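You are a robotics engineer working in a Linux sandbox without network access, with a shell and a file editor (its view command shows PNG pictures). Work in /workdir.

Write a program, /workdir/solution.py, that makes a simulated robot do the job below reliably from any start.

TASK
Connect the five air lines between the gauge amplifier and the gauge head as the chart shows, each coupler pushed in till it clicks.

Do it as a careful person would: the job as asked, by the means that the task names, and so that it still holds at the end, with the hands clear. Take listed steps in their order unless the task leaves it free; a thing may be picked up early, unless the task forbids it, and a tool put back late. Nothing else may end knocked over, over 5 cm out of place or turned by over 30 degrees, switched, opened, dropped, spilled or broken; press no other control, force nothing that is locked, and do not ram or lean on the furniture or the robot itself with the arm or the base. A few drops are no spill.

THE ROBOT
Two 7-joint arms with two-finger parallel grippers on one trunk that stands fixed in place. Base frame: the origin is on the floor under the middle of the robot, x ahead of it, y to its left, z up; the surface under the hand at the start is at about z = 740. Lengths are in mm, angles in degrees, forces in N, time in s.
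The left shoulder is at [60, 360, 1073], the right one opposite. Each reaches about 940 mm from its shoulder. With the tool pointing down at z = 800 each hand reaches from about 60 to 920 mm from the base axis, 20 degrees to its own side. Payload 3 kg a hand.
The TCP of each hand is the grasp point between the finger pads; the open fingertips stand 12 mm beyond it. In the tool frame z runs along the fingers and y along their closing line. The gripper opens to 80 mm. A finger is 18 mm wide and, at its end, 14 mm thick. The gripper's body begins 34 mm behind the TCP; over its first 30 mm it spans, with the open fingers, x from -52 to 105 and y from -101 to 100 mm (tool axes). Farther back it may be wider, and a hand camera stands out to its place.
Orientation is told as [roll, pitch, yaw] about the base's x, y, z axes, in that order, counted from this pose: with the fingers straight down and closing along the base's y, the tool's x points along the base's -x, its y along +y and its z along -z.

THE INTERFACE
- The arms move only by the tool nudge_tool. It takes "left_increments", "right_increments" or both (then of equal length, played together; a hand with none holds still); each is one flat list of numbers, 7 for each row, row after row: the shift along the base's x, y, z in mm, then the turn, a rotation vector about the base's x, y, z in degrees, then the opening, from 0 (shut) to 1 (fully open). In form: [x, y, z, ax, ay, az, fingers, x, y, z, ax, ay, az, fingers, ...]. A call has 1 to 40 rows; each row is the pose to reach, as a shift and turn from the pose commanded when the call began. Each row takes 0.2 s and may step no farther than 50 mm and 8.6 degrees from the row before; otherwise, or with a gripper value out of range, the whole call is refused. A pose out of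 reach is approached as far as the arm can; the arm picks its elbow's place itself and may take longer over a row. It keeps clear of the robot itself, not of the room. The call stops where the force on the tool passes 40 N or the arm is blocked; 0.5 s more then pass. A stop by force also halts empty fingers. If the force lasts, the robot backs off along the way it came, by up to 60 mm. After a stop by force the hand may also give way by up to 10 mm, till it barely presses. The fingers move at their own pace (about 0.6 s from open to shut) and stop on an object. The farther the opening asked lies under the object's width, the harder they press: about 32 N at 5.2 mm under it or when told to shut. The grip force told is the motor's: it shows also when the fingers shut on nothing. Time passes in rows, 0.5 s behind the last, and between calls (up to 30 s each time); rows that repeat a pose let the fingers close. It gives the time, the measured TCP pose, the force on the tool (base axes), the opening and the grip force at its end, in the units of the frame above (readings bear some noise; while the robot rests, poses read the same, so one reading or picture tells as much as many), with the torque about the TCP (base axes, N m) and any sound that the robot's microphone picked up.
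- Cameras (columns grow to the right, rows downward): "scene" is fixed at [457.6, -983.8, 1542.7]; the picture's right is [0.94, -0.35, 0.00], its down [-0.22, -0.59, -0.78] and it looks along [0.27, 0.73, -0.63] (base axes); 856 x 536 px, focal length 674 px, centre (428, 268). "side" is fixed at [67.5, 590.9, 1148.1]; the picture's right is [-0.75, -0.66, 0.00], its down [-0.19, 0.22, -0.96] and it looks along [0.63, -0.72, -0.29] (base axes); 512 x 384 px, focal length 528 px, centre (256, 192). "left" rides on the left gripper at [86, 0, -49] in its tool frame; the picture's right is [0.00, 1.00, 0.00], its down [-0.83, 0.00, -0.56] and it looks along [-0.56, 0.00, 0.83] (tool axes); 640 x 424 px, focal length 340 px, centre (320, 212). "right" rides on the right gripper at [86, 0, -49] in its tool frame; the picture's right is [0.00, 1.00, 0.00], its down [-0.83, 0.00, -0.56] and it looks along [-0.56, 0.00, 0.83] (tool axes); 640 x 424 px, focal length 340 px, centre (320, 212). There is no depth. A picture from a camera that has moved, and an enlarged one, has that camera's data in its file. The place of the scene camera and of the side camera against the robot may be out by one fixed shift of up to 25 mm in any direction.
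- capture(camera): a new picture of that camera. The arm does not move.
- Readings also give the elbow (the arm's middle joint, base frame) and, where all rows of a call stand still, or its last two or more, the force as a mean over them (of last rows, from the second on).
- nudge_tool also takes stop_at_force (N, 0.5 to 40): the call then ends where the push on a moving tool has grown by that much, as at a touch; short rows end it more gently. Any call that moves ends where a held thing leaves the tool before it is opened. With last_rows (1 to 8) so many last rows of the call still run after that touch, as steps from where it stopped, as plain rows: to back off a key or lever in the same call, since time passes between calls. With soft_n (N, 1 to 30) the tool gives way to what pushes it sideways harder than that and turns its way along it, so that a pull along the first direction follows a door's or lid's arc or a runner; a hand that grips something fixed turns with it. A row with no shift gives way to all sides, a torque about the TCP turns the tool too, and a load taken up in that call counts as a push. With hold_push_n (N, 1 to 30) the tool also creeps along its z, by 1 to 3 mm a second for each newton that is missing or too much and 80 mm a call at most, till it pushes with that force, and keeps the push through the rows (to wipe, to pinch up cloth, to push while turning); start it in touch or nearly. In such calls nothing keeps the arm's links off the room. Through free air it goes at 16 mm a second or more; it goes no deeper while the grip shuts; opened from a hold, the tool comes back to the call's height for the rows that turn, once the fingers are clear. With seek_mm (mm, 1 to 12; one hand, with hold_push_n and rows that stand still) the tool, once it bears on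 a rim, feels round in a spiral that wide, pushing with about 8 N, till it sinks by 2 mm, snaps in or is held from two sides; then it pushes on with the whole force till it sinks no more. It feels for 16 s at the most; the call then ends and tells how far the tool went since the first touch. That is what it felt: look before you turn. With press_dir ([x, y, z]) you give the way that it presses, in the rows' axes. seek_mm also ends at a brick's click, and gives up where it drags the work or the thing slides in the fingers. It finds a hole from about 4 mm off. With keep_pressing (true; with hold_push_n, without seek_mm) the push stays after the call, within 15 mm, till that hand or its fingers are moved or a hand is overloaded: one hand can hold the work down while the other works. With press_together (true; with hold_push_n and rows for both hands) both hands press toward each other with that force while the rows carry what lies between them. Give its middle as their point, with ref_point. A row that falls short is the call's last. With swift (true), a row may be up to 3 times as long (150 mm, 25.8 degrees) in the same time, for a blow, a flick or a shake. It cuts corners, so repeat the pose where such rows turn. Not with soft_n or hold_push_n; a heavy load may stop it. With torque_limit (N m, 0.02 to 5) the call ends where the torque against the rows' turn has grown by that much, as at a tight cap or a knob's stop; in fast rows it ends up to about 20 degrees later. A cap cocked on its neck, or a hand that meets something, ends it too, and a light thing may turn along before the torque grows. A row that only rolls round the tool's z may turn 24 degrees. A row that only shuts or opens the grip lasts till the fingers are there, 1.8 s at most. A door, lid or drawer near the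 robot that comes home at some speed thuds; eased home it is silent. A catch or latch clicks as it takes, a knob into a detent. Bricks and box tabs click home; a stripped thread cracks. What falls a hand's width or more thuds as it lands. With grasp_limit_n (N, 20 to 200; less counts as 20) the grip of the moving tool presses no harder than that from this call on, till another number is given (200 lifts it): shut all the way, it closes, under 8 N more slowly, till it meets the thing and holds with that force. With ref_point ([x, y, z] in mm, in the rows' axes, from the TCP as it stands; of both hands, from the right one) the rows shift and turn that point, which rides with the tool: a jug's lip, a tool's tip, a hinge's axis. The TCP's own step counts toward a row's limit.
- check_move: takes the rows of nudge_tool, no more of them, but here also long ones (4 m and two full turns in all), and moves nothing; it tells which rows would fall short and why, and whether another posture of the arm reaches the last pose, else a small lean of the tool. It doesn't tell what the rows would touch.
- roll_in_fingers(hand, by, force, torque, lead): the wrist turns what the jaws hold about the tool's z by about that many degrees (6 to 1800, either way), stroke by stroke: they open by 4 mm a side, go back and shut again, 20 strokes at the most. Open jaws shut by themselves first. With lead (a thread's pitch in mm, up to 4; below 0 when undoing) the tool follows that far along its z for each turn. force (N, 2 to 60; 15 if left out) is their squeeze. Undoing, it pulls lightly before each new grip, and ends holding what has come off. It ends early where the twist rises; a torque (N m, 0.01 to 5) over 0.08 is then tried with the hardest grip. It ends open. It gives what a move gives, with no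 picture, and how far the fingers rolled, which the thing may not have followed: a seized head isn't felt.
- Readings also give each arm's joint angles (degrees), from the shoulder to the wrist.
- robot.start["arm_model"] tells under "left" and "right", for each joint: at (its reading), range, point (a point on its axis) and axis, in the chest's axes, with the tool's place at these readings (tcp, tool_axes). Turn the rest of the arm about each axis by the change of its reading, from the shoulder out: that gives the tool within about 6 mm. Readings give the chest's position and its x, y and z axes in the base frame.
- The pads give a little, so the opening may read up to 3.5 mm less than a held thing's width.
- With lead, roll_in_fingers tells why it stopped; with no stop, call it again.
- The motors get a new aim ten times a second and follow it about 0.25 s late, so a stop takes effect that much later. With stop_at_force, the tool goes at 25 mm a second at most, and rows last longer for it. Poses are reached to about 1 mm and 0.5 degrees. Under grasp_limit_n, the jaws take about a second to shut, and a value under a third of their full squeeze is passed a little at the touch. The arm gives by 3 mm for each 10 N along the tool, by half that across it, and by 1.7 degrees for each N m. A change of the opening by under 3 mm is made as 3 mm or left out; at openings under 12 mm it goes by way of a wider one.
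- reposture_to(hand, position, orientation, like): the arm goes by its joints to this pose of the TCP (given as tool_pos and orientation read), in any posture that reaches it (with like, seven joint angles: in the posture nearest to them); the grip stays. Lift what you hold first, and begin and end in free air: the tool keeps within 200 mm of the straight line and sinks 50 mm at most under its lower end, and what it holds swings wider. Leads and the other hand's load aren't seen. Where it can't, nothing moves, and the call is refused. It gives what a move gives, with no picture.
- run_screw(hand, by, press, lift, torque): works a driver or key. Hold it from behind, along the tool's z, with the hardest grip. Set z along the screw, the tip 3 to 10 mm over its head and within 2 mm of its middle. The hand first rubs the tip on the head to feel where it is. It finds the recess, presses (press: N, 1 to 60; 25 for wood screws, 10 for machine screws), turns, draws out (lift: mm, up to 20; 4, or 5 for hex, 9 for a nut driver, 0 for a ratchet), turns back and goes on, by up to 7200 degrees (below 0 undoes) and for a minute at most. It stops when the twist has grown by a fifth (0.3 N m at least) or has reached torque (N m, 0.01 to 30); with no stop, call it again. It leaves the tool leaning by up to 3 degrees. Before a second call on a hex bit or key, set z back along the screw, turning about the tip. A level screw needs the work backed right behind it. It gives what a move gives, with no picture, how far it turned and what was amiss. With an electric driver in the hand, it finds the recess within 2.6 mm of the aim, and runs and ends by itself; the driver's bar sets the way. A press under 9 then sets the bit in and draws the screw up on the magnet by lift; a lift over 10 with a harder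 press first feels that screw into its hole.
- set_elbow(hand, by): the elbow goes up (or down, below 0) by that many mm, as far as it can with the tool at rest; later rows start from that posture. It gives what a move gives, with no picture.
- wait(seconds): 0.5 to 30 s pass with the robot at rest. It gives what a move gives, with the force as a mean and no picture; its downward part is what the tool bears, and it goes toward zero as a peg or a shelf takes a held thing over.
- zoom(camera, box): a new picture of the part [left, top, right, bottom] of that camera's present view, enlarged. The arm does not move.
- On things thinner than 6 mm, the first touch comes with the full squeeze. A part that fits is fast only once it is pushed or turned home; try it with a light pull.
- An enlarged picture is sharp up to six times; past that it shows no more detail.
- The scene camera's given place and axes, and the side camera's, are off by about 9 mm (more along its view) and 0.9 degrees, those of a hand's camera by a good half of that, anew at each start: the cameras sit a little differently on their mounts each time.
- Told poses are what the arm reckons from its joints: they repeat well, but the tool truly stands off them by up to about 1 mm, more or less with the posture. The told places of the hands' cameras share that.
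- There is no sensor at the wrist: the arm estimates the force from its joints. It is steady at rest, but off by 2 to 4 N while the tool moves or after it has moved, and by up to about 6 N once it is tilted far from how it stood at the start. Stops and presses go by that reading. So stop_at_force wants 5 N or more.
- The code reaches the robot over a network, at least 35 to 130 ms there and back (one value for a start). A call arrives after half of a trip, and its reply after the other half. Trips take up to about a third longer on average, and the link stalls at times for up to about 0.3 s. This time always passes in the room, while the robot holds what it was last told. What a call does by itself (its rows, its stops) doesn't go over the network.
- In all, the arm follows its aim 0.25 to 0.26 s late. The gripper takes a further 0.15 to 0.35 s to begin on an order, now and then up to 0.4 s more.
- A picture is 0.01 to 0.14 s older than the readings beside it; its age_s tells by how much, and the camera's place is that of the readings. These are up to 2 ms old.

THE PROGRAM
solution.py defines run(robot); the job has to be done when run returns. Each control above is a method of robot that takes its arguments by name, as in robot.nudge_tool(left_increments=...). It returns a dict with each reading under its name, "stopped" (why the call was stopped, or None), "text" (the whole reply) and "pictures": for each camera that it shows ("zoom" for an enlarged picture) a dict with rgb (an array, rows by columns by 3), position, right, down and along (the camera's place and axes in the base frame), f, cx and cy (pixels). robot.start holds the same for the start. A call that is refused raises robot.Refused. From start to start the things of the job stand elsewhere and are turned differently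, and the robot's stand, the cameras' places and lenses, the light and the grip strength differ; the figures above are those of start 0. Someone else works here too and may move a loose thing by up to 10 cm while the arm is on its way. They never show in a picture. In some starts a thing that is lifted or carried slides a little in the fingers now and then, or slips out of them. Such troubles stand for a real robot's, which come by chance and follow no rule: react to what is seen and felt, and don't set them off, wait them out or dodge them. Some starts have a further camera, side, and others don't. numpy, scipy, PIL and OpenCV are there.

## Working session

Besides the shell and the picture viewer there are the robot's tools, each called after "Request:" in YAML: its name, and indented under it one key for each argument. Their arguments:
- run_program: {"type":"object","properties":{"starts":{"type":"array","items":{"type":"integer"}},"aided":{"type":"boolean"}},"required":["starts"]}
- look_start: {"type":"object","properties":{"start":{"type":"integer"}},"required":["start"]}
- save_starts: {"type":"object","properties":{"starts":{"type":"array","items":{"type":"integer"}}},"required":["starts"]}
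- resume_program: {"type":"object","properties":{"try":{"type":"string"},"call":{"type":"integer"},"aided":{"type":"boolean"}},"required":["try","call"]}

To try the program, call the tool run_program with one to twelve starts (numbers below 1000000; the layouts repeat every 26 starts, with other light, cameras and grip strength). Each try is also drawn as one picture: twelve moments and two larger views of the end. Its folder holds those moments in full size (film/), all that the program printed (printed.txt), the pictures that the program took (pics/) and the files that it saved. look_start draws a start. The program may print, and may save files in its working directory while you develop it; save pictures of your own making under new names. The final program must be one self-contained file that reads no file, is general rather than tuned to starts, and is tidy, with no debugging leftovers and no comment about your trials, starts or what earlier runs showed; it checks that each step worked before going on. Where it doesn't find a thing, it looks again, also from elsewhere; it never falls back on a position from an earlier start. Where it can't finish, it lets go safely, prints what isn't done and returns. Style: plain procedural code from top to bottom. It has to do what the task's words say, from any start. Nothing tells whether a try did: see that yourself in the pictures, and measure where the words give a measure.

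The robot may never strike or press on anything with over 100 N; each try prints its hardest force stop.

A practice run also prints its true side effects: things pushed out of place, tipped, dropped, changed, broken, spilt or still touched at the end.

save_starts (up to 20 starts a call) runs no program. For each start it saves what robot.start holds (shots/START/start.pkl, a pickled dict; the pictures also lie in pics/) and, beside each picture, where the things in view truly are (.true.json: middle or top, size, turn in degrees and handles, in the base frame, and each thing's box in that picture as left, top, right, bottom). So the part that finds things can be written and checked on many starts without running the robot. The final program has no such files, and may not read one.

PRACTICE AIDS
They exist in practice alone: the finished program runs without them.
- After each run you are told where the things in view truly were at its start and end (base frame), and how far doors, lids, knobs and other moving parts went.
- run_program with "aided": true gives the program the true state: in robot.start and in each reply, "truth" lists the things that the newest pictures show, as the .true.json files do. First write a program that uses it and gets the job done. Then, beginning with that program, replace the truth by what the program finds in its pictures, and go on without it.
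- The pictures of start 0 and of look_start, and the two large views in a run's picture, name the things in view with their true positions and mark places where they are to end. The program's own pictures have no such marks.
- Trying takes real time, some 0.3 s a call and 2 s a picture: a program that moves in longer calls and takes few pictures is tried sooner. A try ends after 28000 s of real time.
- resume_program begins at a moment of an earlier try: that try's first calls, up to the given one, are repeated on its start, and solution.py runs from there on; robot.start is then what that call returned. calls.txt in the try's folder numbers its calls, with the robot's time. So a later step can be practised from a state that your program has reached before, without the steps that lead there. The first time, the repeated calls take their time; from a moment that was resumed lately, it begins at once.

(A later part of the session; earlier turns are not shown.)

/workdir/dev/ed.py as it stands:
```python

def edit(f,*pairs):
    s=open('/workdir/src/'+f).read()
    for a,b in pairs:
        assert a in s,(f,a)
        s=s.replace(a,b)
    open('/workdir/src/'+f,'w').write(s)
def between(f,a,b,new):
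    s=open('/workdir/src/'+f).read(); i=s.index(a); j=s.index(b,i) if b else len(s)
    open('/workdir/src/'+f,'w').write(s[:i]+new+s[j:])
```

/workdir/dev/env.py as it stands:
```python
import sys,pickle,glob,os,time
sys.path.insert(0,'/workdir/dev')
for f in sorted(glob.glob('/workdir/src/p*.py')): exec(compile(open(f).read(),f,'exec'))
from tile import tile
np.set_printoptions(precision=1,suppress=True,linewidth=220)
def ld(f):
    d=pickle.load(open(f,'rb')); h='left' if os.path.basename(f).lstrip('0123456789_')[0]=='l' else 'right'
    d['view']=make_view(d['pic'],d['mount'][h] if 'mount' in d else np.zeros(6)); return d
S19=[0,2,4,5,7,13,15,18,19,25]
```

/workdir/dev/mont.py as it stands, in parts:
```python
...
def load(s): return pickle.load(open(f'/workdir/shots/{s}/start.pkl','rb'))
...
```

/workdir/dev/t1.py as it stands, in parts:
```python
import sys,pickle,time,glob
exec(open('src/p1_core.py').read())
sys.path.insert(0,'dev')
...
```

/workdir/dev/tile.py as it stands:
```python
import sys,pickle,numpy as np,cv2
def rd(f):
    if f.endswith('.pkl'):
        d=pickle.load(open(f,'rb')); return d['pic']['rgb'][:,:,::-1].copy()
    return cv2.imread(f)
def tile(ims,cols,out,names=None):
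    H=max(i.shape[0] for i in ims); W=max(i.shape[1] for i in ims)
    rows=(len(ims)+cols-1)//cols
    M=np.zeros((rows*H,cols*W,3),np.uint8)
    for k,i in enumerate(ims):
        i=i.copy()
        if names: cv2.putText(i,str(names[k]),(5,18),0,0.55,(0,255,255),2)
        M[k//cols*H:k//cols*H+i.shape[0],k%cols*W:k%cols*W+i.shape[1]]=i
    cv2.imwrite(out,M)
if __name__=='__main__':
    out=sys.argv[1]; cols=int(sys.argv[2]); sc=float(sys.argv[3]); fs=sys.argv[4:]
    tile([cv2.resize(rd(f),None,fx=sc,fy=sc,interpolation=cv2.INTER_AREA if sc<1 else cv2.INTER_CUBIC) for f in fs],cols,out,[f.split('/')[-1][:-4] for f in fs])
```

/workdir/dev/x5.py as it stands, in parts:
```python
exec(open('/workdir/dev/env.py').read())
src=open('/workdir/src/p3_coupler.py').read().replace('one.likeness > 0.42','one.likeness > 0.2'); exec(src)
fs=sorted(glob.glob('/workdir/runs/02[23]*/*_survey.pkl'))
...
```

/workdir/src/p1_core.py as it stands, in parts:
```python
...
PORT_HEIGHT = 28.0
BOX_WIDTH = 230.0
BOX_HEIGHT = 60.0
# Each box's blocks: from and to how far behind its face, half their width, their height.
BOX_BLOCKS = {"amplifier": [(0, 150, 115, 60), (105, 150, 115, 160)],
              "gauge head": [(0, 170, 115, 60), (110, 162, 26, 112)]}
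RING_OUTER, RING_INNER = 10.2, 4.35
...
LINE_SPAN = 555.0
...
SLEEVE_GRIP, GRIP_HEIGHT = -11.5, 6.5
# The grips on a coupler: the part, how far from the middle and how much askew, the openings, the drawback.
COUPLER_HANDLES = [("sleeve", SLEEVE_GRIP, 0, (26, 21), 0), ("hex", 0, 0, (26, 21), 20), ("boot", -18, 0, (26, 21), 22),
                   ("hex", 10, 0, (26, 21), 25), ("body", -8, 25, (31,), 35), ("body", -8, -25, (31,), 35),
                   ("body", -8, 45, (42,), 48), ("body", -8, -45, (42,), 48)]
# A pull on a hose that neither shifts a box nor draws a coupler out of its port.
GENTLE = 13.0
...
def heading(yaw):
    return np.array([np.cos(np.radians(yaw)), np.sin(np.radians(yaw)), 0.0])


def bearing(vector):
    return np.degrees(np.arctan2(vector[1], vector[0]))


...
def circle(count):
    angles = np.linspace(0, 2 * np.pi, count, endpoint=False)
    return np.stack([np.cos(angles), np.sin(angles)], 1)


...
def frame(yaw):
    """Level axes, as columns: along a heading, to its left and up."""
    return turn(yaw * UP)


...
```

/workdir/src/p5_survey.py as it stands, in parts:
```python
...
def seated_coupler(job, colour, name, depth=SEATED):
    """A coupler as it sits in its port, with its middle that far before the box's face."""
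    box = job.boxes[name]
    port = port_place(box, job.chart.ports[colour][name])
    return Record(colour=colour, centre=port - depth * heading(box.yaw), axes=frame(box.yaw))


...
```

View /workdir/dev/v/s1.png

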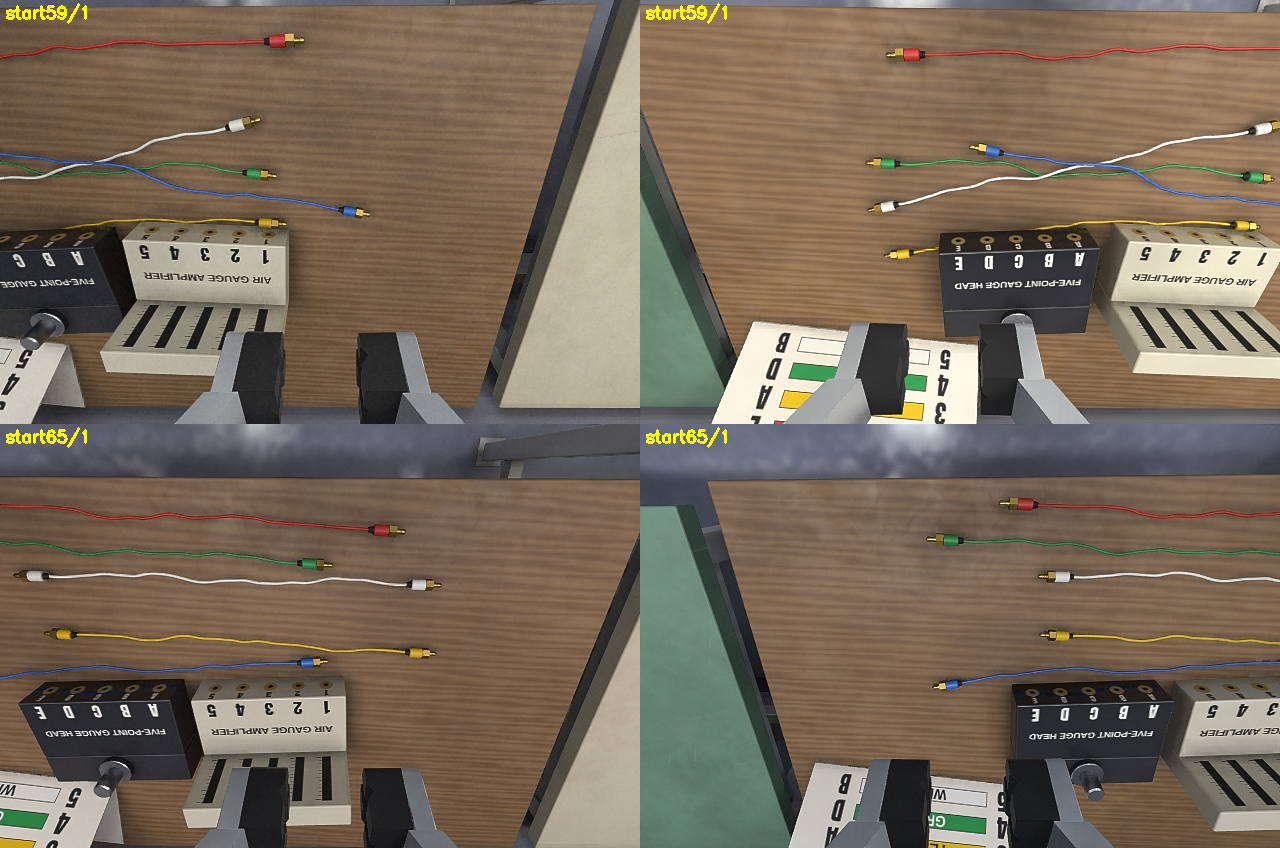

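```bash
cd /workdir && cp -r src dev/src_025 && cat > /tmp/e.py <<'E'
exec(open('/workdir/dev/ed.py').read())
edit('p1_core.py',
("BOX_WIDTH = 230.0","BOX_WIDTH = 235.0"),
("""[(0, 150, 115, 60), (105, 150, 115, 160)]""","""[(0, 150, 120, 60), (105, 150, 120, 160)]"""),
("""[(0, 170, 115, 60), (110""","""[(0, 170, 120, 60), (110"""),
)
between('p1_core.py',"COUPLER_HANDLES = ","# A pull on a hose",
'''COUPLER_HANDLES = [("sleeve", SLEEVE_GRIP, 0, (26, 21), 0), ("sleeve", SLEEVE_GRIP, 13, (27,), 14),
                   ("hex", 0, 0, (26, 21), 20), ("boot", -18, 0, (26, 21), 22), ("hex", 10, 0, (26, 21), 25),
                   ("body", -8, 25, (31,), 35), ("body", -8, 45, (42,), 48)]
''')
open('/workdir/src/p3_coupler.py','a').write('''

def trace_hose(hose, coupler):
    """Stretches of a hose, one after the other from a coupler on: their place, heading and distance along it."""
    stretches, length = [], 25.0
    last = coupler.centre - length * coupler.axes[:, 0]
    ahead = hose[np.linalg.norm(hose - coupler.centre, axis=1) > 28]
    while length < LINE_SPAN:
        distances = np.linalg.norm(ahead - last, axis=1)
        ahead, distances = ahead[distances > 13], distances[distances > 13]
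        if not len(ahead) or distances.min() > (110 if stretches else 250):
            break
        nearest = ahead[distances.argmin()]
        near = hose[np.linalg.norm(hose - nearest, axis=1) < 12]
        spreads, ways = np.linalg.eigh(np.cov(near.T)) if len(near) > 10 else (np.ones(3), None)
        if spreads[2] < 4 * spreads[1]:
            ahead = ahead[np.linalg.norm(ahead - nearest, axis=1) > 4]
            continue
        length, last = length + distances.min(), near.mean(0)
        stretches.append(Record(place=last, yaw=bearing(ways[:, 2]), length=length))
        ahead = ahead[np.linalg.norm(ahead - nearest, axis=1) > 4]
    return stretches
''')
E
python3 /tmp/e.py
cat > dev/c3.py <<'E'
from env import *
ims=[];N=[]
for a in sys.argv[1:]:
    r,n,col=a.split('/'); d=pickle.load(open(glob.glob('/workdir/runs/%s/%03d_survey.pkl'%(r,int(n)))[0],'rb')); job=Record(**d['job'])
    im=np.full((480,1100,3),60,np.uint8); P=lambda p:(int(550-p[1]),int(900-p[0]))
    C=dict(blue=(255,120,0),red=(0,0,255),yellow=(0,220,255),green=(0,200,0),white=(255,255,255))
    for b in job.boxes.values():
        cv2.polylines(im,[np.array([P(b.face+frame(b.yaw)@[x,y,0]) for x,y in((0,117),(0,-117),(150,-117),(150,117))])],True,(150,150,150))
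    for c,h in job.hoses.items():
        for p in h: cv2.circle(im,P(p),0,C[c])
    ends=[c for c in job.couplers if c.colour[0]==col]+[seated_coupler(job,*e) for e in job.plugged if e[0][0]==col]
    for k,c in enumerate(ends):
        cv2.arrowedLine(im,P(c.centre-25*c.axes[:,0]),P(c.centre+25*c.axes[:,0]),(255,0,255),2)
        S=trace_hose(job.hoses[c.colour],c); print(a,c.centre,len(S),S and (S[0].length,S[-1].length,S[-1].place))
        if k==0:
          for s in S: cv2.line(im,P(s.place-7*heading(s.yaw+90)),P(s.place+7*heading(s.yaw+90)),(255,0,255))
    ims.append(cv2.resize(im,None,fx=.62,fy=.62,interpolation=cv2.INTER_AREA));N.append(a[4:])
tile(ims,2,'/workdir/dev/v/s1.png',N)
E
python3 dev/c3.py 025_start59/4/y 025_start59/46/y 025_start65/8/b 025_start52/56/b 025_start59/46/w 025_start54/47/r 025_start77/7/y 025_start57/49/b
```

```text
025_start59/4/y [ 568.9 -329.4  747.5] 38 (np.float64(38.059075970734554), np.float64(562.4284393046885), array([719.2, 173. , 743. ]))
025_start59/4/y [719.9 175.3 747.5] 36 (np.float64(38.278013758981544), np.float64(529.9614286053566), array([ 582.7, -297.7,  743. ]))
025_start59/46/y [701.  176.  747.5] 32 (np.float64(38.009611831257686), np.float64(518.155298700934), array([ 725.6, -100.8,  743. ]))
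025_start59/46/y [720.3 -86.3 768.5] 31 (np.float64(52.47142362020081), np.float64(535.2010690499776), array([706.8, 137.8, 743. ]))
025_start65/8/b [738.7 258.7 747.5] 35 (np.float64(38.13060056393181), np.float64(554.5746575304781), array([774.7, -66.2, 743. ]))
025_start65/8/b [774.1 -75.4 768.1] 33 (np.float64(50.754241443007395), np.float64(542.1877819952626), array([754.7, 236.8, 743. ]))
025_start52/56/b [ 552.9 -351.4  747.5] 34 (np.float64(38.35979717517057), np.float64(515.7372101750125), array([755.4,  63.3, 743. ]))
025_start52/56/b [784.   79.2 767.8] 34 (np.float64(51.75266348470984), np.float64(529.5663281649792), array([ 569.3, -318.8,  743. ]))
025_start59/46/w [568.  173.5 747.5] 34 (np.float64(38.057564857200596), np.float64(523.9551082677993), array([ 703.1, -250.8,  743. ]))
025_start59/46/w [ 723.5 -275.7  747.5] 33 (np.float64(38.3076525426384), np.float64(516.2959592638562), array([567.4, 135.2, 743. ]))
025_start54/47/r [ 580.8 -564.4  747.5] 36 (np.float64(38.90673726250944), np.float64(563.3635987652947), array([606. ,  -9.9, 743. ]))
025_start54/47/r [601.4  -9.4 747.5] 34 (np.float64(38.045630655332644), np.float64(519.4589929150798), array([ 577.9, -531.1,  743. ]))
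025_start77/7/y [ 716.  -216.   747.5] 37 (np.float64(38.095800853708795), np.float64(527.7049187702784), array([591.3, 268.5, 743. ]))
025_start77/7/y [580.5 301.3 747.5] 37 (np.float64(38.16527081329123), np.float64(529.2792251640748), array([ 719.2, -180.8,  743. ]))
025_start57/49/b [ 511.6 -212.6  747.5] 37 (np.float64(38.032305447020256), np.float64(522.617045082181), array([760.5, 167.2, 743. ]))
025_start57/49/b [788.2 170.8 769.1] 38 (np.float64(51.105577437893686), np.float64(547.2048805842135), array([ 530.9, -197.9,  743. ]))
```

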